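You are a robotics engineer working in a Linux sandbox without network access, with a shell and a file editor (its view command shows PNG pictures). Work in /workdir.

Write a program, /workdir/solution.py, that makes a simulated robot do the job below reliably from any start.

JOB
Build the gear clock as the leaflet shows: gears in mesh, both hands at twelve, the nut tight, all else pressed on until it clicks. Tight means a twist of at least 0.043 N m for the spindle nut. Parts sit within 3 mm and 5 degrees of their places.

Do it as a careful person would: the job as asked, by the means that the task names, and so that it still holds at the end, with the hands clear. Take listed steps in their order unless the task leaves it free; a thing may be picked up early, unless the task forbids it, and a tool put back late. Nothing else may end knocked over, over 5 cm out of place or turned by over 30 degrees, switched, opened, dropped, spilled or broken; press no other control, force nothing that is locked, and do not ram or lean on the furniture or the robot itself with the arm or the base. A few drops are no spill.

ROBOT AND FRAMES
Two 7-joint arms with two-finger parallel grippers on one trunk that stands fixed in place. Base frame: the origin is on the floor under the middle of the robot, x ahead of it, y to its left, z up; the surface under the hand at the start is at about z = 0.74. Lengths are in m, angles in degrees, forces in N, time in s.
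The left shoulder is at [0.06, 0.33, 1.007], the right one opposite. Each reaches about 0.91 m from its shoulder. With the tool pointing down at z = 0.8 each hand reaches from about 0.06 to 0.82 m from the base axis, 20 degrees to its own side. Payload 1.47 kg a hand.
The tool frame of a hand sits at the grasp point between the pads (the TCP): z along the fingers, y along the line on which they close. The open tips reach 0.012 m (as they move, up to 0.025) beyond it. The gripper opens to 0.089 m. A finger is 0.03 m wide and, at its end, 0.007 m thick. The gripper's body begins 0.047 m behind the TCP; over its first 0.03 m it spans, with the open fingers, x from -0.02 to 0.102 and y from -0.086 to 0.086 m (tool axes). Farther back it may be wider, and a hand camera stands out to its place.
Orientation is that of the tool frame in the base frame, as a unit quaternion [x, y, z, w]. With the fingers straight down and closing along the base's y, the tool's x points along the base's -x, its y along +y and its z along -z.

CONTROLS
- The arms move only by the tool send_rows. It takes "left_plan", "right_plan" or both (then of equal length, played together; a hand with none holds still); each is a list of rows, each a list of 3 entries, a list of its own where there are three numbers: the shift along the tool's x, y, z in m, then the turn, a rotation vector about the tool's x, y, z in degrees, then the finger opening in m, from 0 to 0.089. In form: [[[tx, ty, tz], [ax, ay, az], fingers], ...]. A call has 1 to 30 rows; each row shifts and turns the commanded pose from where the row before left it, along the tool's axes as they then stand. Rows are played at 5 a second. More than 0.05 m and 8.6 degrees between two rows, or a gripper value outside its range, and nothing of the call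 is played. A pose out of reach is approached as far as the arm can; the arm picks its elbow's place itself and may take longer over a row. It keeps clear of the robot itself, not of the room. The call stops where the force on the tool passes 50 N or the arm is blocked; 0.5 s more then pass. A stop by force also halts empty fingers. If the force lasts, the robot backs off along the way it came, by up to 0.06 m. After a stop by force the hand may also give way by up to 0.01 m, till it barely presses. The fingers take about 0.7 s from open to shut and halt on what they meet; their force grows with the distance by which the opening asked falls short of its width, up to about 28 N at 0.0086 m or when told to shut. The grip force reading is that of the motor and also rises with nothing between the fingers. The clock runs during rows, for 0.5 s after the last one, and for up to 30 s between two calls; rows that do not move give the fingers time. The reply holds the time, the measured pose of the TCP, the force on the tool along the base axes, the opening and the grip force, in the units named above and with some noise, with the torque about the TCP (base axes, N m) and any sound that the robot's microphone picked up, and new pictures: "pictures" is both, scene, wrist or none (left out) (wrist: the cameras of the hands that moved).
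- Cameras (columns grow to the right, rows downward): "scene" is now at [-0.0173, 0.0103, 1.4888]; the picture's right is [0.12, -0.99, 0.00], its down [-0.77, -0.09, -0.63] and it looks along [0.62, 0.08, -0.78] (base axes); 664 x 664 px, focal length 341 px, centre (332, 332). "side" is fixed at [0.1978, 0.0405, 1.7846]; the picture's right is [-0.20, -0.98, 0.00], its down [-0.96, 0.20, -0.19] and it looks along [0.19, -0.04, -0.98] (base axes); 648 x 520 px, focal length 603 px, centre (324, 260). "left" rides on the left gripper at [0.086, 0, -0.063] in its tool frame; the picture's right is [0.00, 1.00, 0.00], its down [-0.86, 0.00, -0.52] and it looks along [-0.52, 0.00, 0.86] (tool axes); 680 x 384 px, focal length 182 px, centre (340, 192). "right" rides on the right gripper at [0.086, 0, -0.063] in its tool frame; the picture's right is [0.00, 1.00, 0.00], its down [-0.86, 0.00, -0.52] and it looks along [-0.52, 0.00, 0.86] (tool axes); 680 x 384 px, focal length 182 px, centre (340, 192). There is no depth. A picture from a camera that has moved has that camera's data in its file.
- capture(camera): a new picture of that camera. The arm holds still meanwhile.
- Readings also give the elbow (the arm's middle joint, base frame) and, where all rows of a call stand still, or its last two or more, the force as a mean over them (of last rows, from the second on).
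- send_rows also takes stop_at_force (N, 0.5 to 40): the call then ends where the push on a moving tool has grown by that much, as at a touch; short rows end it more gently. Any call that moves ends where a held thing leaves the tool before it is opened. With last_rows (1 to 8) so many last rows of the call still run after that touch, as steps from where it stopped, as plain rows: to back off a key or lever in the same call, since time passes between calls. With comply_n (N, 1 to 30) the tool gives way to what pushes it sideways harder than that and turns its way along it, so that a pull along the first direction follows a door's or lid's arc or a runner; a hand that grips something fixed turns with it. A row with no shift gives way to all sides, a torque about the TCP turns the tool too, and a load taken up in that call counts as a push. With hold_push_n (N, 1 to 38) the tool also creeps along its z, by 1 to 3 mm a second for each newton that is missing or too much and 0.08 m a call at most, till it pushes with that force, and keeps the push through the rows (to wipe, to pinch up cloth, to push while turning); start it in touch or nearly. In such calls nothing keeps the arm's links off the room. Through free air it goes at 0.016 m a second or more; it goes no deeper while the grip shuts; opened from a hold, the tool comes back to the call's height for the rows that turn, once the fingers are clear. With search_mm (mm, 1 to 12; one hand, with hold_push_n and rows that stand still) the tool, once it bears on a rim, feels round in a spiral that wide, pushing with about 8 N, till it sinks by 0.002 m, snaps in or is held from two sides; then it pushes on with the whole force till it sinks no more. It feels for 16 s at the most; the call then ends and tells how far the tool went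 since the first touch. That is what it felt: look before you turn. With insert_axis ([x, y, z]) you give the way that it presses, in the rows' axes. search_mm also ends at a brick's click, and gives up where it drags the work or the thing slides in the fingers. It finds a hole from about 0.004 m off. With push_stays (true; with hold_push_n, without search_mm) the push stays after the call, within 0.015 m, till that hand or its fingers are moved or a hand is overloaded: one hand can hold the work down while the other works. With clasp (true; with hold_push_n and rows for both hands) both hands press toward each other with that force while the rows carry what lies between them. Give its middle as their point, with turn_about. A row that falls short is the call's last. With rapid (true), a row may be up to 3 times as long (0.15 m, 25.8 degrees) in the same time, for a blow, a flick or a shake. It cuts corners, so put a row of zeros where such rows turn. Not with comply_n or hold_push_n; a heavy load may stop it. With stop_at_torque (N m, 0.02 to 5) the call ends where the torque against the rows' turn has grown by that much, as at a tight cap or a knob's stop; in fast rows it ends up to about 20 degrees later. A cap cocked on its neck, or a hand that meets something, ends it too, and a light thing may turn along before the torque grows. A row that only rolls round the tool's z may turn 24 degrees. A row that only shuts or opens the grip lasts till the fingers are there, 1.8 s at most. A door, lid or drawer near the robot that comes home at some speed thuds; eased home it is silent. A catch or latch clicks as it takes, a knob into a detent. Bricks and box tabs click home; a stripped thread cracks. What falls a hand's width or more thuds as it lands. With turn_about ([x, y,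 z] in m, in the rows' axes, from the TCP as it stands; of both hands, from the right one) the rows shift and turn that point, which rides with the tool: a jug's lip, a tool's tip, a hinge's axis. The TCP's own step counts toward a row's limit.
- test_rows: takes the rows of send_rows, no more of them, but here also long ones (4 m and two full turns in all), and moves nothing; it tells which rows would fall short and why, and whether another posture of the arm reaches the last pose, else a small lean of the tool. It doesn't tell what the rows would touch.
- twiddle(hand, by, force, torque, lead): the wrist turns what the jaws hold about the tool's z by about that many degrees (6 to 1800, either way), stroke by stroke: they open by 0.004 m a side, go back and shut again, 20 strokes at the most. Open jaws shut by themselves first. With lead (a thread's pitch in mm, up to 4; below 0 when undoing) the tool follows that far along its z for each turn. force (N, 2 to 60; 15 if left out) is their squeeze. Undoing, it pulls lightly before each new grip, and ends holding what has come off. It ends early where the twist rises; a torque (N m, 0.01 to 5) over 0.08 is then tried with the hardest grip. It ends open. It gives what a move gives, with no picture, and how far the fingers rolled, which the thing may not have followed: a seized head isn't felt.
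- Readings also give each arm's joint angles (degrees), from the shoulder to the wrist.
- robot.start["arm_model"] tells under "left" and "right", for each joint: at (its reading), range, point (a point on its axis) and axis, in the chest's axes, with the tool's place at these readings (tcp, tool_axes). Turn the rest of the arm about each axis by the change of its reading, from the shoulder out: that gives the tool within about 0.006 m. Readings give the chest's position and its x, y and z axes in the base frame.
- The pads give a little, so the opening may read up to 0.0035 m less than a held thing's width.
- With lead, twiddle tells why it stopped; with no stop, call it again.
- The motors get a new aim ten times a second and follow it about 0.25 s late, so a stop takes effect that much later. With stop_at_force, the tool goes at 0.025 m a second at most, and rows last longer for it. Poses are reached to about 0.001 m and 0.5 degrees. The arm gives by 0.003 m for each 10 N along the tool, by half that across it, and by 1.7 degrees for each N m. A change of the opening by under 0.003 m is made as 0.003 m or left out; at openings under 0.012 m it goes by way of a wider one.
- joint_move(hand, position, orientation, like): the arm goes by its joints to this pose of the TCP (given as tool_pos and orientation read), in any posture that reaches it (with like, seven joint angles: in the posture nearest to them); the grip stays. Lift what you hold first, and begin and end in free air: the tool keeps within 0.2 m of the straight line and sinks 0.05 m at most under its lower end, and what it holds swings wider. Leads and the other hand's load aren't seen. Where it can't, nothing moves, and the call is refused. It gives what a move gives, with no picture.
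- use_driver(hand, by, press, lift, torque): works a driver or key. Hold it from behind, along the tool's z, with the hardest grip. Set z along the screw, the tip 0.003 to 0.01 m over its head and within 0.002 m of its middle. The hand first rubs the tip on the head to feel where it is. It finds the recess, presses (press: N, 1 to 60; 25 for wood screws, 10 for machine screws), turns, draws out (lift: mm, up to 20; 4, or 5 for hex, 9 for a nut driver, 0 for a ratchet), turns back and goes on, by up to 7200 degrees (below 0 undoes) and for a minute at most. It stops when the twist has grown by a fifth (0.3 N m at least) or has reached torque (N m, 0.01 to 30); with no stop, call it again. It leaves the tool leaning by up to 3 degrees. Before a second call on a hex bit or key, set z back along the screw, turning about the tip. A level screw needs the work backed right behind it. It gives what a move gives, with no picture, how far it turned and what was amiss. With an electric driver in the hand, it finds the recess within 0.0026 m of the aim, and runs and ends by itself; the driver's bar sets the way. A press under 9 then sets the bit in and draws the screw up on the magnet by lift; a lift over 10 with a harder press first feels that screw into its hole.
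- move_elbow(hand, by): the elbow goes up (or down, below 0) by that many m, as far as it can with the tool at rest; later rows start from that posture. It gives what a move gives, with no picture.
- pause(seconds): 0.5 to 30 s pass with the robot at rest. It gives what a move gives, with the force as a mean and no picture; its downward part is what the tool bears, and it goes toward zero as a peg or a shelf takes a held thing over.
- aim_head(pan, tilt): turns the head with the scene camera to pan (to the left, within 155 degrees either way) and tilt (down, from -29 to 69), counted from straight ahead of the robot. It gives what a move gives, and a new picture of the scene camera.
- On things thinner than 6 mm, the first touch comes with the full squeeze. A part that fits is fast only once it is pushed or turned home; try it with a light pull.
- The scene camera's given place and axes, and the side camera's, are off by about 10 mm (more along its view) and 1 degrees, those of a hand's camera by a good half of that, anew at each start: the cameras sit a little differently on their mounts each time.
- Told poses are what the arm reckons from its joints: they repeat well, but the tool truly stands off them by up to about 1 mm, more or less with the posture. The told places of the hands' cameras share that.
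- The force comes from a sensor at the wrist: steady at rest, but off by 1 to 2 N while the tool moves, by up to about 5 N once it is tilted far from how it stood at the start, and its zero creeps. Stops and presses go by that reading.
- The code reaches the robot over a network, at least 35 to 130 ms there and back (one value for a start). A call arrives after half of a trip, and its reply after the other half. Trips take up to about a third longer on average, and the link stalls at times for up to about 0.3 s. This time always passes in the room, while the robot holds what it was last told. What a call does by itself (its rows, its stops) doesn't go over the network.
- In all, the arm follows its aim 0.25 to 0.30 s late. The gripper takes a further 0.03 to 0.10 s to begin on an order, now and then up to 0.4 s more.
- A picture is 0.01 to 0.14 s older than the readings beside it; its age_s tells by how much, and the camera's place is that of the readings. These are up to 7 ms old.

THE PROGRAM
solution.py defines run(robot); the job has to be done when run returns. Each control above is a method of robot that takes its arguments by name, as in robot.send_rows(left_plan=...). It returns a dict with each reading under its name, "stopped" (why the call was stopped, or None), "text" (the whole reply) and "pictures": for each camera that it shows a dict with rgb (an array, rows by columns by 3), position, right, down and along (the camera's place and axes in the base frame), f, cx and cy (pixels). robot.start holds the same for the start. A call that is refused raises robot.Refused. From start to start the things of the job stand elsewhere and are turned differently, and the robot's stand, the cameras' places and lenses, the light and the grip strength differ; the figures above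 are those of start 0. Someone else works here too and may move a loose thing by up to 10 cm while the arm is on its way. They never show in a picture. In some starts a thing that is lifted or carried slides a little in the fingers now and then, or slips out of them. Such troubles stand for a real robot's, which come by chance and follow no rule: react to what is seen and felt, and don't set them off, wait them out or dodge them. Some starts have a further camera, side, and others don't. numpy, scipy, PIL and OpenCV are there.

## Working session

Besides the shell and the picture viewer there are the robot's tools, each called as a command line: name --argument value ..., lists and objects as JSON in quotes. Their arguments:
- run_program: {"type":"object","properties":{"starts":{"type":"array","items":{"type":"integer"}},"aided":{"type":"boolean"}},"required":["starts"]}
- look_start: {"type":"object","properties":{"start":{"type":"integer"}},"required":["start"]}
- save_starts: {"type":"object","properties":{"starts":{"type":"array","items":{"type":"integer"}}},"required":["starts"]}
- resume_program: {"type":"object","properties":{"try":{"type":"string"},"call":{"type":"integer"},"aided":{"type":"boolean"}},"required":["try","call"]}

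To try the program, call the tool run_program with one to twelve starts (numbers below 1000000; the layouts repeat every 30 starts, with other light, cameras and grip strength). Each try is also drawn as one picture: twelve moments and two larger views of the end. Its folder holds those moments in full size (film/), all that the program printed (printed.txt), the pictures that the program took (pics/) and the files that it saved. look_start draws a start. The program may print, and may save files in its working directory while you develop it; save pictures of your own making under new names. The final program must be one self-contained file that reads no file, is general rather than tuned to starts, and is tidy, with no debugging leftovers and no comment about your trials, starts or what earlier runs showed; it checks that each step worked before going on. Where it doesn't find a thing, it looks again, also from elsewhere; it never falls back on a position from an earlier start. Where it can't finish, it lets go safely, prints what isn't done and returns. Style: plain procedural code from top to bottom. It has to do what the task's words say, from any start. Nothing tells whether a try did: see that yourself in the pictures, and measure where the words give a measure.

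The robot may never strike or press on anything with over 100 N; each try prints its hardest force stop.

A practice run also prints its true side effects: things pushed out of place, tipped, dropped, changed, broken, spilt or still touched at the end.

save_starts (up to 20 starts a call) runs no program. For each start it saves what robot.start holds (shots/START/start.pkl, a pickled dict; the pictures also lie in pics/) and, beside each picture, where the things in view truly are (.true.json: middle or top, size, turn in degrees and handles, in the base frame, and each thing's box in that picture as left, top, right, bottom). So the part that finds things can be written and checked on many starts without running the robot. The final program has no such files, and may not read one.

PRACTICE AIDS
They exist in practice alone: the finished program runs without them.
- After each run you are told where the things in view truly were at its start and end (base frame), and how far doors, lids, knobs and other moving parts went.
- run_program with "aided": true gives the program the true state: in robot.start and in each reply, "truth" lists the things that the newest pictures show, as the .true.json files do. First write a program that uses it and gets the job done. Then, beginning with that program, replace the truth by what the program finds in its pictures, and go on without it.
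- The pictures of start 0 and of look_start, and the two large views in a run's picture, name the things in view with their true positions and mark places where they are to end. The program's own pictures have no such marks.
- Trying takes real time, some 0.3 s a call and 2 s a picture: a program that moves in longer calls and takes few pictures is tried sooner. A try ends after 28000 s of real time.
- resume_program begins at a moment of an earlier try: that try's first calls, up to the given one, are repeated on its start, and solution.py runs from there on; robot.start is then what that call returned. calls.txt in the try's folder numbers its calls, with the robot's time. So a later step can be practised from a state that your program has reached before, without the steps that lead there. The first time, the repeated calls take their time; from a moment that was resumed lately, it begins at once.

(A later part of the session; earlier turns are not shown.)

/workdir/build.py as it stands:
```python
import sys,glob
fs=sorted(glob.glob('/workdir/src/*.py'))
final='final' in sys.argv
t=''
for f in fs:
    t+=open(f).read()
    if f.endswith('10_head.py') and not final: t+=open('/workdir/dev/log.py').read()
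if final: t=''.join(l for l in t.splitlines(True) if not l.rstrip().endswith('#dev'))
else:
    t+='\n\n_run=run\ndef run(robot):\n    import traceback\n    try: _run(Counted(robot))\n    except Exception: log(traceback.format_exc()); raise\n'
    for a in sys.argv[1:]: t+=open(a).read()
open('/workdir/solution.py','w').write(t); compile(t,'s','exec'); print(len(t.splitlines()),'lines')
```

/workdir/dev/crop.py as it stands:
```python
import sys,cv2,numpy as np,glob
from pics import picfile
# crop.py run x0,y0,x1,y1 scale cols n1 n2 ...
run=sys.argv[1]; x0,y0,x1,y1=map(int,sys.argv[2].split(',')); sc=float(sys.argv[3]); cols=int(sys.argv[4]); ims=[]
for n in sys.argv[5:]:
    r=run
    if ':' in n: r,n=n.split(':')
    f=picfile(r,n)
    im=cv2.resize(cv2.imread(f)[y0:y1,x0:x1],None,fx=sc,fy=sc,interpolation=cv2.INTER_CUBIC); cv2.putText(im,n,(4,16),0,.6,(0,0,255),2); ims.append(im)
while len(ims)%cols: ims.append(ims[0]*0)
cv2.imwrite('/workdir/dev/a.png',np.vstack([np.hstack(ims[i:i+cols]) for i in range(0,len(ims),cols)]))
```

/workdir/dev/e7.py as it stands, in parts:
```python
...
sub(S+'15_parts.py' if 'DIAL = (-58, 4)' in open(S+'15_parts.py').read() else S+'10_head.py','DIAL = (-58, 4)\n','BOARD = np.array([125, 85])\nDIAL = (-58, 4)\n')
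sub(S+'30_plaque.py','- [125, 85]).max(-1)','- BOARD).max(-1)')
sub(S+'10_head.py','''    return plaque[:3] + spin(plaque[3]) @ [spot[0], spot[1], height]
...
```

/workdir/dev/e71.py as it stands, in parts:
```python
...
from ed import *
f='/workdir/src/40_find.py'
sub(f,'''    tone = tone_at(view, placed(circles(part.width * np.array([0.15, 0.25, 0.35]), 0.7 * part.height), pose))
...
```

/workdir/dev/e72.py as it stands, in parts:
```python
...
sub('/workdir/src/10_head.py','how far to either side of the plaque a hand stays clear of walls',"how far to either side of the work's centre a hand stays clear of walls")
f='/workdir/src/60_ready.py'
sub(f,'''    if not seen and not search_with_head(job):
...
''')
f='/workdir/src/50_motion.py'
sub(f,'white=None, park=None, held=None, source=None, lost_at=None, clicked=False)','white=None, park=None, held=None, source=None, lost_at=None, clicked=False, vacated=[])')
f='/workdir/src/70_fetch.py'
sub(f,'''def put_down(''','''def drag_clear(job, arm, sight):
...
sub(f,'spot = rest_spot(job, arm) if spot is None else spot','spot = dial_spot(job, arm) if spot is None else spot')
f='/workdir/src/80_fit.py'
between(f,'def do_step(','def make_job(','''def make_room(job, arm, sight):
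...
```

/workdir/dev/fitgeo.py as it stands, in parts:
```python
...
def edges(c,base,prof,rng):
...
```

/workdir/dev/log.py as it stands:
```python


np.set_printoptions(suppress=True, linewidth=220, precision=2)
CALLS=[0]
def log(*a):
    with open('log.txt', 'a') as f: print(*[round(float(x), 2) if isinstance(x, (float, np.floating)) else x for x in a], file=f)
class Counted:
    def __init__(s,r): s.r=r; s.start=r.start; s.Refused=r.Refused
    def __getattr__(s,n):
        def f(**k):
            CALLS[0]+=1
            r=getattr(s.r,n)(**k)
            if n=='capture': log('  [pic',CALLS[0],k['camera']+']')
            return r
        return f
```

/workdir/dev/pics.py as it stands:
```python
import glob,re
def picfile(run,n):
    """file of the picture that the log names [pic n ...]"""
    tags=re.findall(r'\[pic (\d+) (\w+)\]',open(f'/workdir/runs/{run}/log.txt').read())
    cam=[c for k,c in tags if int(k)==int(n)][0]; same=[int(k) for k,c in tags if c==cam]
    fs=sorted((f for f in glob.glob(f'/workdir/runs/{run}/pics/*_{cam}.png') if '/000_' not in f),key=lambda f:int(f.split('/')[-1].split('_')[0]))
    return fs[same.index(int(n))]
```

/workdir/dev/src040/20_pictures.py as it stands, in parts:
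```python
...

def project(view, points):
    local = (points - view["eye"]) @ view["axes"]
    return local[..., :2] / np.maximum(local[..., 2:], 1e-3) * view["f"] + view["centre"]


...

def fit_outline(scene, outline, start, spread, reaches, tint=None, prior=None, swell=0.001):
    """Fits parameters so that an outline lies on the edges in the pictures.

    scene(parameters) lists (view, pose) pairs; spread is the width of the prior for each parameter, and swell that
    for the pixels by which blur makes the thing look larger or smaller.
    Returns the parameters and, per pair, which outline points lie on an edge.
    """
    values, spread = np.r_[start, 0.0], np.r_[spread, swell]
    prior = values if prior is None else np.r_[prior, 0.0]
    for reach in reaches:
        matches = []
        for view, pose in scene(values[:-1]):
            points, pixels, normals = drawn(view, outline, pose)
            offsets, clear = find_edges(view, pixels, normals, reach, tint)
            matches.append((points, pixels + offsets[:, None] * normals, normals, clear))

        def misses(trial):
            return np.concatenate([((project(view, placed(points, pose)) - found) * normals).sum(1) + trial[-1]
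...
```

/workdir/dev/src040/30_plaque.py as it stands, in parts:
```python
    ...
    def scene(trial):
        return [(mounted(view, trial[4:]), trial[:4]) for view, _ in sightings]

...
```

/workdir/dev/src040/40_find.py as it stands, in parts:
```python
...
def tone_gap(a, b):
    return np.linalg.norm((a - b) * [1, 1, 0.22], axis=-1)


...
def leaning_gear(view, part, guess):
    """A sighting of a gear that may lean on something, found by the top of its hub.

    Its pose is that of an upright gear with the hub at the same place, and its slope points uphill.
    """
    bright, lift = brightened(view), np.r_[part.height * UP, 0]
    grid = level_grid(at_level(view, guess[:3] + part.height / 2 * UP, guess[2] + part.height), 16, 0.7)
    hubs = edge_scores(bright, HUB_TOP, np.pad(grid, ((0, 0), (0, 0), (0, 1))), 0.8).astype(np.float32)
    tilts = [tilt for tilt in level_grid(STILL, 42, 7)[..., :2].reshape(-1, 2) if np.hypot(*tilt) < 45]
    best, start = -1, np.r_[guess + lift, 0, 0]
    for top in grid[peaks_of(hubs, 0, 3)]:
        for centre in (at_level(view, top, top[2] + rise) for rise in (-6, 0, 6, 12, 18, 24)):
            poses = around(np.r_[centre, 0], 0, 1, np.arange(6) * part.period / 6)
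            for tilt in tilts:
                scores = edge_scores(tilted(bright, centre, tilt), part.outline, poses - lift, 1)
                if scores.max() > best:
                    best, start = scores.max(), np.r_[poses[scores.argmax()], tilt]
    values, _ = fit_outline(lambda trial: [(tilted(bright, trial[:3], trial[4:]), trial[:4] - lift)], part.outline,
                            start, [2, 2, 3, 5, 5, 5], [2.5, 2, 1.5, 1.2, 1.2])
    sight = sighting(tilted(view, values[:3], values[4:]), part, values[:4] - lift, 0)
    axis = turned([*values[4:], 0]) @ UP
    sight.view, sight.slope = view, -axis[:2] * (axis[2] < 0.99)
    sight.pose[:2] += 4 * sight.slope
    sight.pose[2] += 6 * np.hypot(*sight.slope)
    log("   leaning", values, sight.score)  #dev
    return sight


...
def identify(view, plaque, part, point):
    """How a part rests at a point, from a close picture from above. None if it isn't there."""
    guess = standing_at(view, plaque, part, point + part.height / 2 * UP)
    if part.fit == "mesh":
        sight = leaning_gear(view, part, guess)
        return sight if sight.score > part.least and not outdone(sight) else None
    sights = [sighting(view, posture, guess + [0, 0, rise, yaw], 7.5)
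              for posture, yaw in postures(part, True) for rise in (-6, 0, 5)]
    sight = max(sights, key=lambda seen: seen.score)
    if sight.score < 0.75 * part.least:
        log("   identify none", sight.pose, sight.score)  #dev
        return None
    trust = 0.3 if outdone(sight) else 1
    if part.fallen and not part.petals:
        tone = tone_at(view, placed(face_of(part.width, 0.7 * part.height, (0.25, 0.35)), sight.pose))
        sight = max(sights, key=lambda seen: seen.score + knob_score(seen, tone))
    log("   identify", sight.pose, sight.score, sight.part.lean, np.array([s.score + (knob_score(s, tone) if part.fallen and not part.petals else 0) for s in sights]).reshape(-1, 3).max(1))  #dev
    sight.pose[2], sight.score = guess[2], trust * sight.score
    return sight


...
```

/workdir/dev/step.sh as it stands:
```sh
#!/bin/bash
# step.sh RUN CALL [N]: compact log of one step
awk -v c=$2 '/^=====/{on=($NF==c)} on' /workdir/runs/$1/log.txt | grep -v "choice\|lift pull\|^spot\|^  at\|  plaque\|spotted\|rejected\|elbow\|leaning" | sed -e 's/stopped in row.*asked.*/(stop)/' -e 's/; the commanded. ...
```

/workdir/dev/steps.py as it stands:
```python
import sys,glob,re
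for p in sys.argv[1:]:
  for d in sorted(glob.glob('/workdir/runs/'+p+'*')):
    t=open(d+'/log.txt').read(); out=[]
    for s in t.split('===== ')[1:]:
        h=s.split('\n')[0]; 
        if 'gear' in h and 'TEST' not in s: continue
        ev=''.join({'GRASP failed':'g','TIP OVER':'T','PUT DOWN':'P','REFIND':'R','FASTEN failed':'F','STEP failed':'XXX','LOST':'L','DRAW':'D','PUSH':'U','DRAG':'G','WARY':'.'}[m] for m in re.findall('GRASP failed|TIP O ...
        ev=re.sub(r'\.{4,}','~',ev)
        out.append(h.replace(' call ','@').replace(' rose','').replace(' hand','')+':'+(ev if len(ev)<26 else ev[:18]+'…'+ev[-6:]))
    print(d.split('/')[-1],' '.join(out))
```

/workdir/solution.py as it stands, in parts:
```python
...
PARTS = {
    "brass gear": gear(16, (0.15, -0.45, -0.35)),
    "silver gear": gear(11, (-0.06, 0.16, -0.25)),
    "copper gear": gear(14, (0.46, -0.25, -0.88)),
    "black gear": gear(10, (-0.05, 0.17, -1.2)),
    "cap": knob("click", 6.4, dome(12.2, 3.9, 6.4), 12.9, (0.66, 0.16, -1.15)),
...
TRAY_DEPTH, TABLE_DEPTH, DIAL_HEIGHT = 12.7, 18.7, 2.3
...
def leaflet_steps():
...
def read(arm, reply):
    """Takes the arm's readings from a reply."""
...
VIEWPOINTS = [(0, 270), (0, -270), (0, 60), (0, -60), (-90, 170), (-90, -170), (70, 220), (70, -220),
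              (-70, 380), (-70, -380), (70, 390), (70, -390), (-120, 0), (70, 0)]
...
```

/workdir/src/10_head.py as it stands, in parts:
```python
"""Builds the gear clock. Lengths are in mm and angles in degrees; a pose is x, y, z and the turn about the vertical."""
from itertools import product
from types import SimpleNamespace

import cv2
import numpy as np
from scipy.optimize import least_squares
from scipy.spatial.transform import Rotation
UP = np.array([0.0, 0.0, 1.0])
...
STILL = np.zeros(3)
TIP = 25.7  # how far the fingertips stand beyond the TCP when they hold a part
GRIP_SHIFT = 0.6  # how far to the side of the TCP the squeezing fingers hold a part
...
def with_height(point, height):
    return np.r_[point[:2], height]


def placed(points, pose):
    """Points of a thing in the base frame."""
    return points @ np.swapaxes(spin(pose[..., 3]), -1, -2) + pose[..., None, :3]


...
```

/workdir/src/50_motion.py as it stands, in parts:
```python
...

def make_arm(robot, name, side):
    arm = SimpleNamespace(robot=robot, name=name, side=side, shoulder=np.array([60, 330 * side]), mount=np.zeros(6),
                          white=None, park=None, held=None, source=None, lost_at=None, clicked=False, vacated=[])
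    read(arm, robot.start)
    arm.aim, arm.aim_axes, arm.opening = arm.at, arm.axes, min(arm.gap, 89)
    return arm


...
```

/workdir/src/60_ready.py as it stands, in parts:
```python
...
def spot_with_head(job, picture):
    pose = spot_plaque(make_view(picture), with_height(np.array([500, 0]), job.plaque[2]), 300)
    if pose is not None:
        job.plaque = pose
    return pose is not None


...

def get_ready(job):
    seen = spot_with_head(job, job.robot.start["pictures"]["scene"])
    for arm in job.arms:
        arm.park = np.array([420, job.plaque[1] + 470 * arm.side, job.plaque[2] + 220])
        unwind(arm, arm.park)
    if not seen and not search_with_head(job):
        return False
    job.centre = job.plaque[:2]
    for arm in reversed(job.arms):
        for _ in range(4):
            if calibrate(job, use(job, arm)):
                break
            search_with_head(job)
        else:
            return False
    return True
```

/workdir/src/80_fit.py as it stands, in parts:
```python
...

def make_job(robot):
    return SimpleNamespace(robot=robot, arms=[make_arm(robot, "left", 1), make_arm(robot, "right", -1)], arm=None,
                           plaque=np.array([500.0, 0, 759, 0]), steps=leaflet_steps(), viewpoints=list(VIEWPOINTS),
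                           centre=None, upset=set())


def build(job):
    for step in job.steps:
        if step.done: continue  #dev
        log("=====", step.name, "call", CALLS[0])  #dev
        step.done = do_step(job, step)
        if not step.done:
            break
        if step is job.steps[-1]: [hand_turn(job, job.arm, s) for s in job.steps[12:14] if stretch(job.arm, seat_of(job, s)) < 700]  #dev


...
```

```bash
cd /workdir; cp -r src dev/src046; cp solution.py dev/good_046.py; python3 build.py final; awk 'length>120 {print FILENAME": "FNR": "length": "$0}' solution.py; grep -nE "log\(|#dev|CALLS|CANDS" solution.py | grep -v "np.log"; python3 - <<'E'
import ast,re
t=open('/workdir/solution.py').read(); m=ast.parse(t)
names=[n.name for n in m.body if isinstance(n,ast.FunctionDef)]
for n in m.body:
    if isinstance(n,ast.Assign):
        for x in n.targets: names+= [e.id for e in ast.walk(x) if isinstance(e,ast.Name)]
used={}
for n in ast.walk(m):
    if isinstance(n,ast.Name) and isinstance(n.ctx,ast.Load): used[n.id]=used.get(n.id,0)+1
print('unused',[n for n in names if n not in used])
for f in ast.walk(m):
    if isinstance(f,ast.FunctionDef):
        st={n.id for n in ast.walk(f) if isinstance(n,ast.Name) and isinstance(n.ctx,ast.Store)}|{a.arg for a in f.args.args}
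        ld={n.id for n in ast.walk(f) if isinstance(n,ast.Name) and isinstance(n.ctx,ast.Load)}
        if st-ld-{'_'}: print(f.name,'unused locals',st-ld-{'_'})
        sh=st&set(names)
        if sh: print(f.name,'shadows',sh)
attrs={n.attr for n in ast.walk(m) if isinstance(n,ast.Attribute) and isinstance(n.ctx,ast.Load)}
print('unread attrs',{n.attr for n in ast.walk(m) if isinstance(n,ast.Attribute) and isinstance(n.ctx,ast.Store)}-attrs)
print('no docstring',[f.name for f in m.body if isinstance(f,ast.FunctionDef) and not ast.get_docstring(f)])
print(sorted(((f.end_lineno-f.lineno,f.name) for f in m.body if isinstance(f,ast.FunctionDef)),reverse=True)[:8])
E
ls dev/x_*; cat dev/x_torto.py | tail -12
```

```text
1709 lines
solution.py: 439: 121:         gaps = [(placed(corners, pose) - view["eye"]) @ view["axes"] - (placed(corners, seen) - old["eye"]) @ old["axes"]
solution.py: 581: 123:     rivals = [other for other in PARTS.values() if other.radius > 0.7 * part.radius and tone_gap(other.tone, part.tone) > 0
solution.py: 1176: 123:     changes = np.array([[x, y, 0, turn] for x in np.arange(-8, 8.1, 0.5) for y in np.arange(-sideways, sideways + 0.1, 0.5)
solution.py: 1478: 122:         pose, _ = fit_outline(lambda trial: [(view, trial)], blade, pose, [0.4, 0.4, 0.01, 5], [1.5, 1.2, 1.2], swell=0.5)
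unused ['run']
fit_outline shadows {'reaches'}
fit_plaque shadows {'reaches'}
leaning_gear shadows {'rise'}
identify shadows {'rise'}
unread attrs set()
no docstring ['turned', 'turn_of', 'unit', 'bearing', 'wrapped', 'with_height', 'on_plaque', 'ring', 'circles', 'dome', 'gear_outline', 'gear', 'knob', 'clock_hand', 'rose', 'leaflet_steps', 'make_view', 'project', 'in_picture', 'around', 'tone_of', 'tone_at', 'tone_gap', 'past_edge', 'make_arm', 'play', 'yaw_of', 'set_fingers', 'tips_level', 'look', 'raise_elbow', 'rise', 'park', 'stretch', 'handiest', 'spot_with_head', 'get_ready', 'seat_of', 'can_fit', 'loose_parts', 'holds', 'release', 'is_on_pin', 'make_job', 'build', 'run']
[(44, 'do_step'), (31, 'put_on_pin'), (31, 'fit_outline'), (29, 'tighten'), (28, 'grasp'), (27, 'calibrate'), (24, 'line_up'), (24, 'leaning_gear')]
dev/x_pearl.py
dev/x_res.py
dev/x_tort.py
dev/x_tortg.py
dev/x_torth.py
dev/x_torto.py
        if s.name in bad: continue
        log("=====", s.name, "call", CALLS[0]); s.done=do_step(job,s)
        if not s.done:
            log("STEP failed"); bad.add(s.name)
            if len(bad)>1 or s.part.fit=='mesh' or s.part.period==360 or not refind_plaque(job,job.arm): break
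SEED=1; TILT=15
WHICH=lambda step: bool(step.part.fallen)
_build=build
def _b(job):
    global build
    build=_build; body(job)
build=_b
```

```bash
cd /workdir; cat dev/ed.py; cat > dev/e90.py <<'E'
import re
def sub(f,a,b,n=1):
    p='/workdir/src/'+f; t=open(p).read(); assert t.count(a)==n,(f,a,t.count(a)); open(p,'w').write(t.replace(a,b))
sub('10_head.py','''"""Builds the gear clock. Lengths are in mm and angles in degrees; a pose is x, y, z and the turn about the vertical."""
''','''"""Builds the gear clock.

Each hand's camera is first calibrated on the plaque. Then, in the leaflet's order, each part is found by its outline
and colour, gripped, measured in the fingers, put on its pin, fastened and checked by touch, sound and sight.
Lengths are in mm and angles in degrees; a pose is x, y, z and the turn about the vertical.
"""
''')
sub('10_head.py','''TIP = 25.7 ''','''WORKTOP = np.array([500.0, 0.0, 740.0])  # the middle of the area in which the plaque is searched for
TIP = 25.7 ''')
sub('80_fit.py','''                           plaque=np.array([500.0, 0, 759, 0]), steps=leaflet_steps(), viewpoints=list(VIEWPOINTS),
                           centre=None, upset=set())''','''                           plaque=np.r_[WORKTOP + TABLE_DEPTH * UP, 0], centre=None, steps=leaflet_steps(),
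                           viewpoints=list(VIEWPOINTS), upset=set())''')
sub('80_fit.py','''def make_job(robot):
''','''def make_job(robot):
    """The state of the work. centre: where the plaque was first seen; upset: kinds of parts that may have fallen."""
''')
sub('60_ready.py','with_height(np.array([500, 0]), job.plaque[2])','with_height(WORKTOP, job.plaque[2])')
sub('20_pictures.py','start, spread, reaches, tint','start, spread, widths, tint')
sub('20_pictures.py','for reach in reaches:','for reach in widths:')
sub('20_pictures.py','''    for the pixels by which blur makes the thing look larger or smaller.
''','''    for the pixels by which blur makes the thing look larger or smaller; widths: how far each round looks for edges.
''')
sub('30_plaque.py','spread, reaches','spread, widths',2)
sub('30_plaque.py','''        gaps = [(placed(corners, pose) - view["eye"]) @ view["axes"] - (placed(corners, seen) - old["eye"]) @ old["axes"]
                for (view, pose), (old, seen) in zip(scene(trial), sightings)]
''','''        gaps = [in_camera(view, placed(corners, pose)) - in_camera(old, placed(corners, seen))
                for (view, pose), (old, seen) in zip(scene(trial), sightings)]
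''')
sub('20_pictures.py','''def project(view, points):
    local = (points - view["eye"]) @ view["axes"]
''','''def in_camera(view, points):
    return (points - view["eye"]) @ view["axes"]


def project(view, points):
    local = in_camera(view, points)
''')
sub('40_find.py','top[2] + rise) for rise in','top[2] + extra) for extra in')
sub('40_find.py','[0, 0, rise, yaw], 7.5)','[0, 0, extra, yaw], 7.5)')
sub('40_find.py','for rise in (-6, 0, 5)','for extra in (-6, 0, 5)')
sub('40_find.py','''    rivals = [other for other in PARTS.values() if other.radius > 0.7 * part.radius and tone_gap(other.tone, part.tone) > 0
              and (tone_gap(other.tone, part.tone) < 0.45 or tone_gap(other.tone, sight.tone) < gap)]
''','''    others = [other for other in PARTS.values() if other.radius > 0.7 * part.radius and any(other.tone != part.tone)]
    rivals = [other for other in others
              if tone_gap(other.tone, part.tone) < 0.45 or tone_gap(other.tone, sight.tone) < gap]
''')
sub('70_fetch.py','''    changes = np.array([[x, y, 0, turn] for x in np.arange(-8, 8.1, 0.5) for y in np.arange(-sideways, sideways + 0.1, 0.5)
                        for turn in np.arange(-swing, swing + 1, 2)])
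''','''    changes = np.array(list(product(np.arange(-8, 8.1, 0.5), np.arange(-sideways, sideways + 0.1, 0.5), [0],
                                    np.arange(-swing, swing + 1, 2))))
''')
sub('80_fit.py','''        pose, _ = fit_outline(lambda trial: [(view, trial)], blade, pose, [0.4, 0.4, 0.01, 5], [1.5, 1.2, 1.2], swell=0.5)
''','''        pose, _ = fit_outline(lambda trial: [(view, trial)], blade, pose, [0.4, 0.4, 0.01, 5], [1.5, 1.2, 1.2],
                              swell=0.5)
''')
sub('60_ready.py','''def get_ready(job):
''','''def get_ready(job):
    """Parks both arms, finds the plaque and calibrates each hand's camera on it. Tells if all of that worked."""
''')
sub('80_fit.py','''def build(job):
''','''def build(job):
    """Does the steps in their order, up to the first one that fails."""
''')
sub('50_motion.py','''def make_arm(robot, name, side):
''','''def make_arm(robot, name, side):
    """An arm's state. at, axes: its pose as read; aim, aim_axes: as commanded; held: a part's pose in its hand."""
''')
E
python3 dev/e90.py; python3 build.py final; awk 'length>120 {print FNR": "length": "$0}' solution.py; cat dev/x_torto.py | head -20
```

```text
def sub(f,a,b):
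    s=open(f).read(); assert s.count(a)==1,(f,s.count(a),a)
    open(f,'w').write(s.replace(a,b))
def between(f,a,b,new):
    s=open(f).read(); i=s.index(a); j=s.index(b,i) if b else len(s)
    open(f,'w').write(s[:i]+new+s[j:])
1725 lines
def body(job):
    rng=np.random.default_rng(int(job.plaque[0]*10)+SEED); carry=globals()['carry_over_pin']; dropped=set()
    def clumsy(job,arm,step):
        key=id(step)
        if key in dropped or not WHICH(step): return carry(job,arm,step)
        dropped.add(key); goal=with_height(arm.aim+(seat_of(job,step)-arm.aim)*rng.uniform(.1,1),job.plaque[2]+TRAVEL)
        way=unit(goal-arm.aim); yaw=yaw_of(arm.aim_axes); go(arm,goal-20*way,easy_yaw(arm,goal)); yaw=yaw_of(arm.aim_axes)
        glide(arm,arm.aim,facing(yaw)@turned([0,rng.uniform(-TILT,TILT),0]))
        plan=[[(arm.aim_axes.T@way*.018).tolist(),[0,0,0],0 if i<1 else step.part.width/1000+.02] for i in range(4)]
        read(arm,arm.robot.send_rows(**{arm.name+'_plan':plan})); arm.aim,arm.aim_axes=arm.at,arm.axes
        log('TEST DROP',step.name,arm.at); arm.lost_at=arm.at; go(arm,arm.aim,yaw); set_fingers(arm,0)
        return False
    globals()['carry_over_pin']=clumsy
    bad=set()
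    for s in job.steps:
        if s.name in bad: continue
        log("=====", s.name, "call", CALLS[0]); s.done=do_step(job,s)
        if not s.done:
            log("STEP failed"); bad.add(s.name)
            if len(bad)>1 or s.part.fit=='mesh' or s.part.period==360 or not refind_plaque(job,job.arm): break
```

```bash
cd /workdir; sed -i 's/^SEED=1;/SEED=7;/' dev/x_torto.py; python3 build.py dev/x_torto.py
```

```text
1829 lines
```

run_program --starts '[1,5,8,14,16,21,24,27]'

```text
start 1: the program ran to its end; ended at 8687 s after 5762 calls; force stops 0; side effects: clock pearl0 on the floor; picture: runs/047_start1/film.png
truly, at the start (base frame, m): clock plaque middle [0.477, -0.018, 0.764], turned 17.0 degrees; brass gear middle [0.418, 0.227, 0.752], turned 22.0 degrees; silver gear middle [0.416, 0.307, 0.752], turned -13.0 degrees; copper gear middle [0.498, 0.309, 0.752], turned 8.0 degrees; black gear middle [0.5, 0.227, 0.752], turned -20.0 degrees; red axle cap middle [0.4, 0.377, 0.752], turned -90.0 degrees; red axle cap middle [0.446, 0.377, 0.752], turned -90.0 degrees; red axle cap middle [0.492, 0.377, 0.752], turned -90.0 degrees; red axle cap middle [0.538, 0.377, 0.752], turned -90.0 degrees; hour pearl middle [0.402, -0.195, 0.753], turned -90.0 degrees; hour pearl middle [0.402, -0.247, 0.753], turned -90.0 degrees; hour pearl middle [0.402, -0.299, 0.753], turned -90.0 degrees; hour pearl middle [0.402, -0.351, 0.753], turned -90.0 degrees; cream rose stud middle [0.456, -0.249, 0.756], turned -90.0 degrees; pink rose stud middle [0.456, -0.365, 0.756], turned -90.0 degrees; brown rose stud middle [0.456, -0.191, 0.756], turned -90.0 degrees
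truly, at the end (base frame, m): clock plaque middle [0.472, -0.018, 0.764], turned 17.0 degrees; brass gear middle [0.502, 0.03, 0.766], turned -22.0 degrees; silver gear middle [0.543, 0.028, 0.766], turned -14.0 degrees; copper gear middle [0.551, -0.01, 0.766], turned -35.0 degrees; black gear middle [0.521, -0.031, 0.766], turned -24.0 degrees; red axle cap middle [0.521, -0.031, 0.78], turned -119.0 degrees; red axle cap middle [0.55, -0.009, 0.779], turned -67.0 degrees; red axle cap middle [0.502, 0.03, 0.779], turned -131.0 degrees; red axle cap middle [0.543, 0.028, 0.779], turned -106.0 degrees; hour pearl middle [0.285, -0.464, 0.006], turned -62.0 degrees; hour pearl middle [0.402, 0.014, 0.768], turned 95.0 degrees; hour pearl middle [0.461, -0.018, 0.768], turned -137.0 degrees; hour pearl middle [0.429, -0.076, 0.768], turned -36.0 degrees; cream rose stud middle [0.453, 0.042, 0.768], turned 40.0 degrees; pink rose stud middle [0.554, 0.066, 0.768], turned 128.0 degrees; brown rose stud middle [0.586, -0.043, 0.768], turned -39.0 degrees
Not done: pearl

start 5: the program ran to its end; ended at 5636 s after 3434 calls; force stops 0; side effects: none; picture: runs/047_start5/film.png
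truly, at the start (base frame, m): clock plaque middle [0.421, 0.105, 0.764], turned -86.0 degrees; brass gear middle [0.368, 0.327, 0.752], turned 22.0 degrees; silver gear middle [0.366, 0.407, 0.752], turned -13.0 degrees; copper gear middle [0.448, 0.409, 0.752], turned 8.0 degrees; black gear middle [0.45, 0.327, 0.752], turned -20.0 degrees; red axle cap middle [0.35, 0.477, 0.752], turned -90.0 degrees; red axle cap middle [0.396, 0.477, 0.752], turned -90.0 degrees; red axle cap middle [0.442, 0.477, 0.752], turned -90.0 degrees; red axle cap middle [0.488, 0.477, 0.752], turned -90.0 degrees; hour pearl middle [0.352, -0.095, 0.753], turned -90.0 degrees; hour pearl middle [0.352, -0.147, 0.753], turned -90.0 degrees; hour pearl middle [0.352, -0.199, 0.753], turned -90.0 degrees; hour pearl middle [0.352, -0.251, 0.753], turned -90.0 degrees; cream rose stud middle [0.406, -0.149, 0.756], turned -90.0 degrees; pink rose stud middle [0.406, -0.265, 0.756], turned -90.0 degrees; brown rose stud middle [0.406, -0.091, 0.756], turned -90.0 degrees
truly, at the end (base frame, m): clock plaque middle [0.423, 0.108, 0.764], turned -84.0 degrees; brass gear middle [0.465, 0.071, 0.766], turned 0.0 degrees; silver gear middle [0.456, 0.03, 0.766], turned -86.0 degrees; copper gear middle [0.39, 0.3, 0.752], turned -46.0 degrees; black gear middle [0.401, 0.063, 0.766], turned -26.0 degrees; red axle cap middle [0.355, 0.349, 0.752], turned -60.0 degrees; red axle cap middle [0.465, 0.07, 0.779], turned -136.0 degrees; red axle cap middle [0.417, 0.029, 0.779], turned -169.0 degrees; red axle cap middle [0.455, 0.03, 0.779], turned -149.0 degrees; hour pearl middle [0.467, 0.171, 0.768], turned -85.0 degrees; hour pearl middle [0.373, 0.161, 0.768], turned -57.0 degrees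; hour pearl middle [0.415, 0.213, 0.768], turned -63.0 degrees; hour pearl middle [0.425, 0.119, 0.768], turned 21.0 degrees; cream rose stud middle [0.406, -0.149, 0.756], turned -90.0 degrees; pink rose stud middle [0.406, -0.265, 0.756], turned -90.0 degrees; brown rose stud middle [0.406, -0.091, 0.756], turned -90.0 degrees
Not done: cap, nut, cream rose, pink rose, brown rose, teal rose

start 8: the program ran to its end; ended at 3621 s after 2188 calls; force stops 0; side effects: none; picture: runs/047_start8/film.png
truly, at the start (base frame, m): clock plaque middle [0.553, 0.064, 0.764], turned -88.0 degrees; brass gear middle [0.413, 0.279, 0.752], turned 20.0 degrees; silver gear middle [0.415, 0.358, 0.752], turned -15.0 degrees; copper gear middle [0.496, 0.357, 0.752], turned 6.0 degrees; black gear middle [0.495, 0.275, 0.752], turned -22.0 degrees; red axle cap middle [0.401, 0.429, 0.752], turned -92.0 degrees; red axle cap middle [0.447, 0.427, 0.752], turned -92.0 degrees; red axle cap middle [0.493, 0.425, 0.752], turned -92.0 degrees; red axle cap middle [0.539, 0.423, 0.752], turned -92.0 degrees; hour pearl middle [0.402, -0.145, 0.753], turned -90.0 degrees; hour pearl middle [0.402, -0.197, 0.753], turned -90.0 degrees; hour pearl middle [0.402, -0.249, 0.753], turned -90.0 degrees; hour pearl middle [0.402, -0.301, 0.753], turned -90.0 degrees; cream rose stud middle [0.456, -0.199, 0.756], turned -90.0 degrees; pink rose stud middle [0.456, -0.315, 0.756], turned -90.0 degrees; brown rose stud middle [0.456, -0.141, 0.756], turned -90.0 degrees
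truly, at the end (base frame, m): clock plaque middle [0.554, 0.065, 0.764], turned -89.0 degrees; brass gear middle [0.592, 0.023, 0.766], turned -13.0 degrees; silver gear middle [0.579, -0.016, 0.766], turned -56.0 degrees; copper gear middle [0.541, -0.013, 0.766], turned -38.0 degrees; black gear middle [0.528, 0.021, 0.766], turned -62.0 degrees; red axle cap middle [0.528, 0.021, 0.779], turned -139.0 degrees; red axle cap middle [0.541, -0.013, 0.779], turned -151.0 degrees; red axle cap middle [0.58, -0.016, 0.78], turned -20.0 degrees; red axle cap middle [0.593, 0.024, 0.779], turned -147.0 degrees; hour pearl middle [0.557, 0.076, 0.768], turned 83.0 degrees; hour pearl middle [0.509, 0.122, 0.768], turned 53.0 degrees; hour pearl middle [0.603, 0.124, 0.768], turned 161.0 degrees; hour pearl middle [0.555, 0.17, 0.768], turned -158.0 degrees; cream rose stud middle [0.617, 0.067, 0.768], turned 2.0 degrees; pink rose stud middle [0.613, -0.036, 0.768], turned -76.0 degrees; brown rose stud middle [0.5, -0.038, 0.768], turned -95.0 degrees
The clock is built.

start 14: the program ran to its end; ended at 2907 s after 1758 calls; force stops 0; side effects: none; picture: runs/047_start14/film.png
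truly, at the start (base frame, m): clock plaque middle [0.489, -0.069, 0.764], turned 15.0 degrees; brass gear middle [0.418, 0.127, 0.752], turned 22.0 degrees; silver gear middle [0.416, 0.207, 0.752], turned -13.0 degrees; copper gear middle [0.498, 0.209, 0.752], turned 8.0 degrees; black gear middle [0.5, 0.127, 0.752], turned -20.0 degrees; red axle cap middle [0.4, 0.277, 0.752], turned -90.0 degrees; red axle cap middle [0.446, 0.277, 0.752], turned -90.0 degrees; red axle cap middle [0.492, 0.277, 0.752], turned -90.0 degrees; red axle cap middle [0.538, 0.277, 0.752], turned -90.0 degrees; hour pearl middle [0.409, -0.286, 0.753], turned -96.0 degrees; hour pearl middle [0.404, -0.337, 0.753], turned -96.0 degrees; hour pearl middle [0.399, -0.389, 0.753], turned -96.0 degrees; hour pearl middle [0.394, -0.441, 0.753], turned -96.0 degrees; cream rose stud middle [0.457, -0.344, 0.756], turned -96.0 degrees; pink rose stud middle [0.446, -0.46, 0.756], turned -96.0 degrees; brown rose stud middle [0.463, -0.287, 0.756], turned -96.0 degrees
truly, at the end (base frame, m): clock plaque middle [0.491, -0.081, 0.764], turned 12.0 degrees; brass gear middle [0.524, -0.035, 0.766], turned 21.0 degrees; silver gear middle [0.566, -0.041, 0.766], turned -49.0 degrees; copper gear middle [0.57, -0.079, 0.766], turned -19.0 degrees; black gear middle [0.539, -0.098, 0.766], turned -21.0 degrees; red axle cap middle [0.539, -0.098, 0.779], turned -104.0 degrees; red axle cap middle [0.57, -0.079, 0.78], turned -137.0 degrees; red axle cap middle [0.525, -0.036, 0.78], turned -36.0 degrees; red axle cap middle [0.566, -0.041, 0.78], turned -55.0 degrees; hour pearl middle [0.388, -0.099, 0.768], turned -104.0 degrees; hour pearl middle [0.424, -0.043, 0.768], turned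 -56.0 degrees; hour pearl middle [0.48, -0.08, 0.768], turned -43.0 degrees; hour pearl middle [0.444, -0.135, 0.768], turned -40.0 degrees; cream rose stud middle [0.477, -0.018, 0.768], turned -140.0 degrees; pink rose stud middle [0.58, -0.004, 0.768], turned 149.0 degrees; brown rose stud middle [0.603, -0.115, 0.768], turned -21.0 degrees
The clock is built.

start 16: the program ran to its end; ended at 3364 s after 2046 calls; force stops 0; side effects: none; picture: runs/047_start16/film.png
truly, at the start (base frame, m): clock plaque middle [0.571, -0.087, 0.764], turned -90.0 degrees; brass gear middle [0.464, 0.128, 0.752], turned 23.0 degrees; silver gear middle [0.461, 0.208, 0.752], turned -12.0 degrees; copper gear middle [0.543, 0.211, 0.752], turned 9.0 degrees; black gear middle [0.546, 0.129, 0.752], turned -19.0 degrees; red axle cap middle [0.444, 0.278, 0.752], turned -89.0 degrees; red axle cap middle [0.49, 0.278, 0.752], turned -89.0 degrees; red axle cap middle [0.536, 0.279, 0.752], turned -89.0 degrees; red axle cap middle [0.582, 0.279, 0.752], turned -89.0 degrees; hour pearl middle [0.457, -0.292, 0.753], turned -95.0 degrees; hour pearl middle [0.452, -0.343, 0.753], turned -95.0 degrees; hour pearl middle [0.448, -0.395, 0.753], turned -95.0 degrees; hour pearl middle [0.443, -0.447, 0.753], turned -95.0 degrees; cream rose stud middle [0.506, -0.35, 0.756], turned -95.0 degrees; pink rose stud middle [0.495, -0.466, 0.756], turned -95.0 degrees; brown rose stud middle [0.511, -0.292, 0.756], turned -95.0 degrees
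truly, at the end (base frame, m): clock plaque middle [0.57, -0.084, 0.764], turned -90.0 degrees; brass gear middle [0.609, -0.126, 0.766], turned 3.0 degrees; silver gear middle [0.595, -0.165, 0.766], turned -49.0 degrees; copper gear middle [0.557, -0.162, 0.766], turned -19.0 degrees; black gear middle [0.544, -0.128, 0.766], turned -10.0 degrees; red axle cap middle [0.544, -0.127, 0.78], turned -115.0 degrees; red axle cap middle [0.557, -0.162, 0.779], turned -135.0 degrees; red axle cap middle [0.595, -0.164, 0.78], turned 26.0 degrees; red axle cap middle [0.609, -0.126, 0.779], turned 103.0 degrees; hour pearl middle [0.574, -0.073, 0.768], turned 19.0 degrees; hour pearl middle [0.621, -0.026, 0.768], turned 11.0 degrees; hour pearl middle [0.527, -0.026, 0.768], turned -72.0 degrees; hour pearl middle [0.574, 0.021, 0.768], turned -22.0 degrees; cream rose stud middle [0.635, -0.083, 0.768], turned 115.0 degrees; pink rose stud middle [0.627, -0.186, 0.768], turned -26.0 degrees; brown rose stud middle [0.515, -0.186, 0.768], turned 129.0 degrees
The clock is built.

start 21: the program ran to its end; ended at 3475 s after 2100 calls; force stops 0; side effects: none; picture: runs/047_start21/film.png
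truly, at the start (base frame, m): clock plaque middle [0.535, 0.021, 0.764], turned 164.0 degrees; brass gear middle [0.444, 0.237, 0.752], turned 14.0 degrees; silver gear middle [0.453, 0.317, 0.752], turned -21.0 degrees; copper gear middle [0.535, 0.308, 0.752], turned 0.0 degrees; black gear middle [0.526, 0.227, 0.752], turned -28.0 degrees; red axle cap middle [0.446, 0.389, 0.752], turned -98.0 degrees; red axle cap middle [0.492, 0.383, 0.752], turned -98.0 degrees; red axle cap middle [0.537, 0.377, 0.752], turned -98.0 degrees; red axle cap middle [0.583, 0.37, 0.752], turned -98.0 degrees; hour pearl middle [0.452, -0.195, 0.753], turned -90.0 degrees; hour pearl middle [0.452, -0.247, 0.753], turned -90.0 degrees; hour pearl middle [0.452, -0.299, 0.753], turned -90.0 degrees; hour pearl middle [0.452, -0.351, 0.753], turned -90.0 degrees; cream rose stud middle [0.506, -0.249, 0.756], turned -90.0 degrees; pink rose stud middle [0.506, -0.365, 0.756], turned -90.0 degrees; brown rose stud middle [0.506, -0.191, 0.756], turned -90.0 degrees
truly, at the end (base frame, m): clock plaque middle [0.535, 0.023, 0.764], turned 164.0 degrees; brass gear middle [0.484, -0.003, 0.766], turned -18.0 degrees; silver gear middle [0.451, 0.021, 0.766], turned -77.0 degrees; copper gear middle [0.465, 0.057, 0.766], turned -34.0 degrees; black gear middle [0.501, 0.06, 0.766], turned -33.0 degrees; red axle cap middle [0.501, 0.06, 0.779], turned -27.0 degrees; red axle cap middle [0.451, 0.022, 0.779], turned -108.0 degrees; red axle cap middle [0.484, -0.002, 0.779], turned -145.0 degrees; red axle cap middle [0.465, 0.057, 0.779], turned -144.0 degrees; hour pearl middle [0.545, 0.016, 0.768], turned -162.0 degrees; hour pearl middle [0.577, -0.042, 0.768], turned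 -171.0 degrees; hour pearl middle [0.603, 0.048, 0.768], turned -154.0 degrees; hour pearl middle [0.635, -0.01, 0.768], turned 165.0 degrees; cream rose stud middle [0.518, -0.039, 0.768], turned -121.0 degrees; pink rose stud middle [0.421, -0.005, 0.768], turned 29.0 degrees; brown rose stud middle [0.452, 0.105, 0.768], turned -58.0 degrees
The clock is built.

start 24: the program ran to its end; ended at 4379 s after 2647 calls; force stops 0; side effects: none; picture: runs/047_start24/film.png
truly, at the start (base frame, m): clock plaque middle [0.617, 0.102, 0.764], turned -90.0 degrees; brass gear middle [0.507, 0.321, 0.752], turned 27.0 degrees; silver gear middle [0.498, 0.4, 0.752], turned -8.0 degrees; copper gear middle [0.579, 0.409, 0.752], turned 13.0 degrees; black gear middle [0.589, 0.328, 0.752], turned -15.0 degrees; red axle cap middle [0.476, 0.468, 0.752], turned -85.0 degrees; red axle cap middle [0.522, 0.473, 0.752], turned -85.0 degrees; red axle cap middle [0.567, 0.477, 0.752], turned -85.0 degrees; red axle cap middle [0.613, 0.481, 0.752], turned -85.0 degrees; hour pearl middle [0.507, -0.089, 0.753], turned -94.0 degrees; hour pearl middle [0.504, -0.141, 0.753], turned -94.0 degrees; hour pearl middle [0.5, -0.193, 0.753], turned -94.0 degrees; hour pearl middle [0.497, -0.245, 0.753], turned -94.0 degrees; cream rose stud middle [0.557, -0.146, 0.756], turned -94.0 degrees; pink rose stud middle [0.549, -0.262, 0.756], turned -94.0 degrees; brown rose stud middle [0.561, -0.088, 0.756], turned -94.0 degrees
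truly, at the end (base frame, m): clock plaque middle [0.63, 0.111, 0.764], turned -100.0 degrees; brass gear middle [0.66, 0.063, 0.766], turned -10.0 degrees; silver gear middle [0.64, 0.027, 0.766], turned -55.0 degrees; copper gear middle [0.603, 0.037, 0.766], turned -34.0 degrees; black gear middle [0.597, 0.073, 0.766], turned -59.0 degrees; red axle cap middle [0.597, 0.073, 0.779], turned -164.0 degrees; red axle cap middle [0.64, 0.027, 0.779], turned 38.0 degrees; red axle cap middle [0.603, 0.037, 0.779], turned -133.0 degrees; red axle cap middle [0.66, 0.063, 0.779], turned -134.0 degrees; hour pearl middle [0.636, 0.121, 0.768], turned -36.0 degrees; hour pearl middle [0.691, 0.159, 0.768], turned 5.0 degrees; hour pearl middle [0.598, 0.175, 0.768], turned -5.0 degrees; hour pearl middle [0.653, 0.213, 0.768], turned 123.0 degrees; cream rose stud middle [0.694, 0.101, 0.768], turned 176.0 degrees; pink rose stud middle [0.668, 0.0, 0.768], turned -86.0 degrees; brown rose stud middle [0.558, 0.02, 0.768], turned 116.0 degrees
Not done: teal rose

start 27: the program ran to its end; ended at 4877 s after 2925 calls; force stops 0; side effects: none; picture: runs/047_start27/film.png
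truly, at the start (base frame, m): clock plaque middle [0.485, -0.035, 0.764], turned -99.0 degrees; brass gear middle [0.418, 0.177, 0.752], turned 22.0 degrees; silver gear middle [0.416, 0.257, 0.752], turned -13.0 degrees; copper gear middle [0.498, 0.259, 0.752], turned 8.0 degrees; black gear middle [0.5, 0.177, 0.752], turned -20.0 degrees; red axle cap middle [0.4, 0.327, 0.752], turned -90.0 degrees; red axle cap middle [0.446, 0.327, 0.752], turned -90.0 degrees; red axle cap middle [0.492, 0.327, 0.752], turned -90.0 degrees; red axle cap middle [0.538, 0.327, 0.752], turned -90.0 degrees; hour pearl middle [0.402, -0.245, 0.753], turned -90.0 degrees; hour pearl middle [0.402, -0.297, 0.753], turned -90.0 degrees; hour pearl middle [0.402, -0.349, 0.753], turned -90.0 degrees; hour pearl middle [0.402, -0.401, 0.753], turned -90.0 degrees; cream rose stud middle [0.456, -0.299, 0.756], turned -90.0 degrees; pink rose stud middle [0.456, -0.415, 0.756], turned -90.0 degrees; brown rose stud middle [0.456, -0.241, 0.756], turned -90.0 degrees
truly, at the end (base frame, m): clock plaque middle [0.494, -0.02, 0.764], turned -99.0 degrees; brass gear middle [0.524, -0.068, 0.766], turned 1.0 degrees; silver gear middle [0.504, -0.104, 0.766], turned -70.0 degrees; copper gear middle [0.415, 0.186, 0.752], turned -129.0 degrees; black gear middle [0.461, -0.058, 0.766], turned -35.0 degrees; red axle cap middle [0.446, 0.188, 0.752], turned -87.0 degrees; red axle cap middle [0.489, -0.066, 0.764], turned 75.0 degrees; red axle cap middle [0.525, -0.068, 0.779], turned -121.0 degrees; red axle cap middle [0.504, -0.103, 0.779], turned -40.0 degrees; hour pearl middle [0.515, 0.083, 0.768], turned 66.0 degrees; hour pearl middle [0.554, 0.029, 0.768], turned -57.0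 degrees; hour pearl middle [0.5, -0.01, 0.768], turned -17.0 degrees; hour pearl middle [0.461, 0.044, 0.768], turned 54.0 degrees; cream rose stud middle [0.557, -0.03, 0.768], turned -29.0 degrees; pink rose stud middle [0.534, -0.13, 0.768], turned 88.0 degrees; brown rose stud middle [0.422, -0.112, 0.768], turned 5.0 degrees
Not done: cap, cap
```

```bash
cd /workdir; python3 dev/steps.py 047
```

```text
047_start1 cap@174:FgP cap@262:.F cap@327:.LTT cap@419:.L pearl@476:LPT pearl@576:.LPT pearl@687:.L pearl@757:.L~gggggg~gg~gggg~….gXXXR hour@4472: minute@4533: nut@4621:Fgggggggggg~ggggg.g..TT cream@5217:L pink@5298:L brown@5363:L~TPT teal@5596:LTgTPPT
047_start14 cap@172:FgURT cap@267:.LT cap@338:.LgT cap@437:.LP pearl@519:L. pearl@632:.L pearl@711:.L pearl@781:~TLPT hour@967: minute@1018: nut@1062:FPT cream@1298:LPTT pink@1411:LPT brown@1514:L teal@1586:Lgggg
047_start16 cap@224:PFTPT cap@367:.PLPT cap@481:.PF cap@579:.L pearl@635:LPTT pearl@829:.LPT pearl@931:.L pearl@997:.L hour@1077: minute@1126: nut@1166:LPT cream@1377:LPPTg pink@1514:L. brown@1593:LTPTgg teal@1820:LgggPT
047_start21 cap@166:Lg cap@236:.LPT cap@329:.L cap@388:.FTT pearl@496:LPT pearl@607:.LPT pearl@710:.LPT pearl@827:.LPPT hour@964: minute@1030: nut@1091:L cream@1363:LPPT pink@1476:L brown@1541:gTggPL~PT teal@1983:LPTg
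047_start24 cap@192:L cap@254:.FT cap@338:.L. cap@401:~PTL pearl@518:LT pearl@626:.LT pearl@725:.PLT pearl@836:.PL.T hour@995:P minute@1060:P nut@1140:PgFPT cream@1453:PLPPPPTg pink@1628:LgP brown@1718:L~gURPPTg teal@2030:L..gg.gg.g.g.gURgU…ggXXXR
047_start27 cap@243:L cap@311:.PFgggGgPPPPPPPPPPPPPPPT cap@766:.PPPPPPPPPPPPPPPPP…PPXXXR pearl@1253:L. pearl@1361:.LPPTT pearl@1518:.L pearl@1586:~PPTLPT hour@1838: minute@1882: nut@1926:LPPT cream@2169:LPPT pink@2284:L~PT brown@2555:L teal@2627:Lgg.gURgggURgg.PT
047_start5 cap@229:L cap@303:.L cap@366:.LgPggTT cap@519:.LPPPPgPgggPggPgPP…PPXXXR pearl@958:L pearl@1028:.LgUR pearl@1116:.LgTT pearl@1262:.PgggPgggggPgPPPgg…gURg~T hour@1884: minute@1930: nut@1976:LgggGgggGgggGgggGg…~ggXXX
047_start8 cap@174:LPT cap@263:.LPT cap@350:.LP cap@427:~L pearl@528:PLPT pearl@681:.LLTPT pearl@840:.LPT pearl@946:.ggggggPL hour@1102: minute@1156: nut@1201:FTT cream@1464:LPTPTg pink@1609:LPTg brown@1738:L~P teal@2094:L
```

```bash
cd /workdir; W=210 dev/step.sh 047_start27 311 16; echo; W=210 dev/step.sh 047_start5 519 12
```

```text
===== cap call 311| survey (0, 270) left WARY
318  identify [446.76 326.58 744.86 0. ] 0.62 0| felt 0.24 yaw 120.49 shift -10.5| grip 12.7 [ -10.54 0.6 -28.2 -120.41] [446.75 326.57 745.1 ]|PUT DOWN [446.85 189.7 745.2 ] 120.49
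334  identify [447.56 190.53 744.86 0. ] 0.58 0| felt 0.24 yaw 17.21 shift 0| grip 12.7 [ 0.15 0.6 -28.1 -17.25] [447.55 190.52 745.1 ]|TEST DROP cap [ 498. -125.2 832.8]| touch: foot 10.26 gap 0.0 False|FASTEN
365  identify [465.48 -95.56 762.9 167.46] 0.44 62| felt 12.2 yaw 43.62 shift -10.5 X
373  identify [465.57 -96.18 762.9 166.93] 0.39 62| felt 13.9 yaw 17.58 shift -10.5 X
381  identify [465.35 -96.06 762.9 166.04] 0.44 62| felt 14.0 yaw 101.57 shift -10.5| grip 0.0 [ -8.09 0.6 -42.3 64.43] [465.35 -96.06 757.9 ] X
DRAG [465.35 -96.06 757.9 166.04] [485.35 -61.42 757.9 ]| top 17.6| dragged [-0.05 0.22 36.3 ] [ 0.1 -0.1 -0.7]
396  identify none [468.66 -86.85 762.9 238.14] 0.16
404  identify [464.79 -85.53 751.9 169.28] 0.49 62| felt 13.8 yaw -10.75 shift -10.5 X
412  identify [460.79 -85.82 762.9 175.47] 0.51 62| felt 4.7 yaw 88.95 shift 10.5| grip 14.9 [ 11.08 0.6 -31.6 86.6 ] [460.79 -85.82 757.9 ]|PUT DOWN [446.85 189.7 745.2 ] -26.53
428  identify none [441.22 182.55 750.2 -23.76] 0.06
436  identify [454.52 235.06 739.2 209.48] 0.53 62| felt -0.1 yaw 120.47 shift -10.5| grip 12.4 [-10.49 0.6 -27.7 89.23] [454.52 235.06 745.1 ]|PUT DOWN [446.85 189.7 745.2 ] -29.16
452  identify none [453.68 190.41 750.2 249.17] 0.06
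460  identify [458.29 191.31 739.2 90.68] 0.43 62| felt -0.1 yaw 0.8 shift -10.5| grip 11.9 [-10.6 0.6 -27.8 89.88] [458.3 191.32 745.1 ]|PUT DOWN [446.85 189.7 745.2 ] -29.82
476  identify [446.62 187.79 745.2 89.85] 0.35 62| felt 3.2 yaw -0.2 shift -10.5| grip 11.9 [-10.68 0.6 -30. 90.31] [446.62 187.79 745.2 ]|PUT DOWN [446.85 189.7 745.2 ] -30.24
492  identify [446.13 188.03 745.2 89.47] 0.33 62| felt 3.7 yaw 2.81 shift -10.5| grip 11.9 [-10.48 0.6 -30.4 86.6 ] [446.13 188.03 745.2 ]|PUT DOWN [446.85 189.7 745.2 ] -26.54

===== cap call 519| survey (0, 270) left WARY
526  identify [349.19 476.99 745.38 0. ] 0.64 0| felt -0.28 yaw 68.94 shift 0| grip 12.8 [ -0.11 0.6 -28.1 -69.06] [349.18 477. 745.1 ]|TEST DROP cap [377.9 231.4 833.7]|LOST 0.0 [377.9 231.4 833.7]
547  identify [408.35 241.75 739.38 5.9 ] 0.6 62| felt -5.68 yaw 89.78 shift -10.5| grip 12.0 [-10.83 0.6 -27.7 -83.62] [408.45 242.17 739.7 ]|PUT DOWN [367.99 326.97 745.6 ] 153.55
563  identify [366.47 327.51 745.38 31.03] 0.33 62| felt 4.02 yaw 119.53 shift -10.5| grip 12.0 [-10.87 0.6 -30.42 -88.46] [366.47 327.51 745.38]|PUT DOWN [367.99 326.97 745.6 ] 158.4
579  identify [367.26 326.54 745.38 30.26] 0.33 62| felt 3.82 yaw 115.36 shift -10.5| grip 12.0 [-10.77 0.6 -30.42 -85.07] [367.26 326.54 745.38]|PUT DOWN [367.99 326.97 745.6 ] 155.0
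595  identify [367.58 326.98 745.38 31.45] 0.26 62| felt 4.12 yaw 115.44 shift -10.5| grip 12.0 [-10.04 0.6 -30.52 -83.87] [367.58 326.98 745.38]|PUT DOWN [367.99 326.97 745.6 ] 153.8
611  identify [368.21 325.21 750.38 30. ] 0.34 62| felt 13.02 yaw 29.11 shift 10.5 X
619  identify [368.41 325.19 750.38 31.8 ] 0.34 62| felt 3.92 yaw 120.11 shift 0| grip 15.1 [ 0.19 0.6 -30.72 -88.61] [368.41 325.19 745.38]|PUT DOWN [367.99 326.97 745.6 ] 158.55
635  identify [368.7 327.11 745.38 33.95] 0.23 62| felt 12.82 yaw 35.46 shift 10.5 X
643  identify [368.44 326.98 745.38 33.39] 0.24 62| felt 12.72 yaw 107.44 shift 0 X
651  identify [368.43 326.94 745.38 33.02] 0.24 62| felt 12.92 yaw 32.43 shift -10.5| grip 0.0 [-11.28 0.6 -41.12 0.61] [368.43 326.94 745.38] X
662  identify [368.35 330.03 745.38 30.79] 0.36 62| felt 4.02 yaw 117.01 shift -10.5| grip 12.0 [-10.41 0.6 -30.72 -86.28] [368.35 330.03 745.38]|PUT DOWN [367.99 326.97 745.6 ] 156.22
```

```bash
cd /workdir/dev; python3 crop.py 047_start27 200,0,480,240 1.6 4 365 396 404 412 428 436 460 476 047_start5:547 047_start5:563 047_start5:579 047_start5:619
```

```text
(no output)
```

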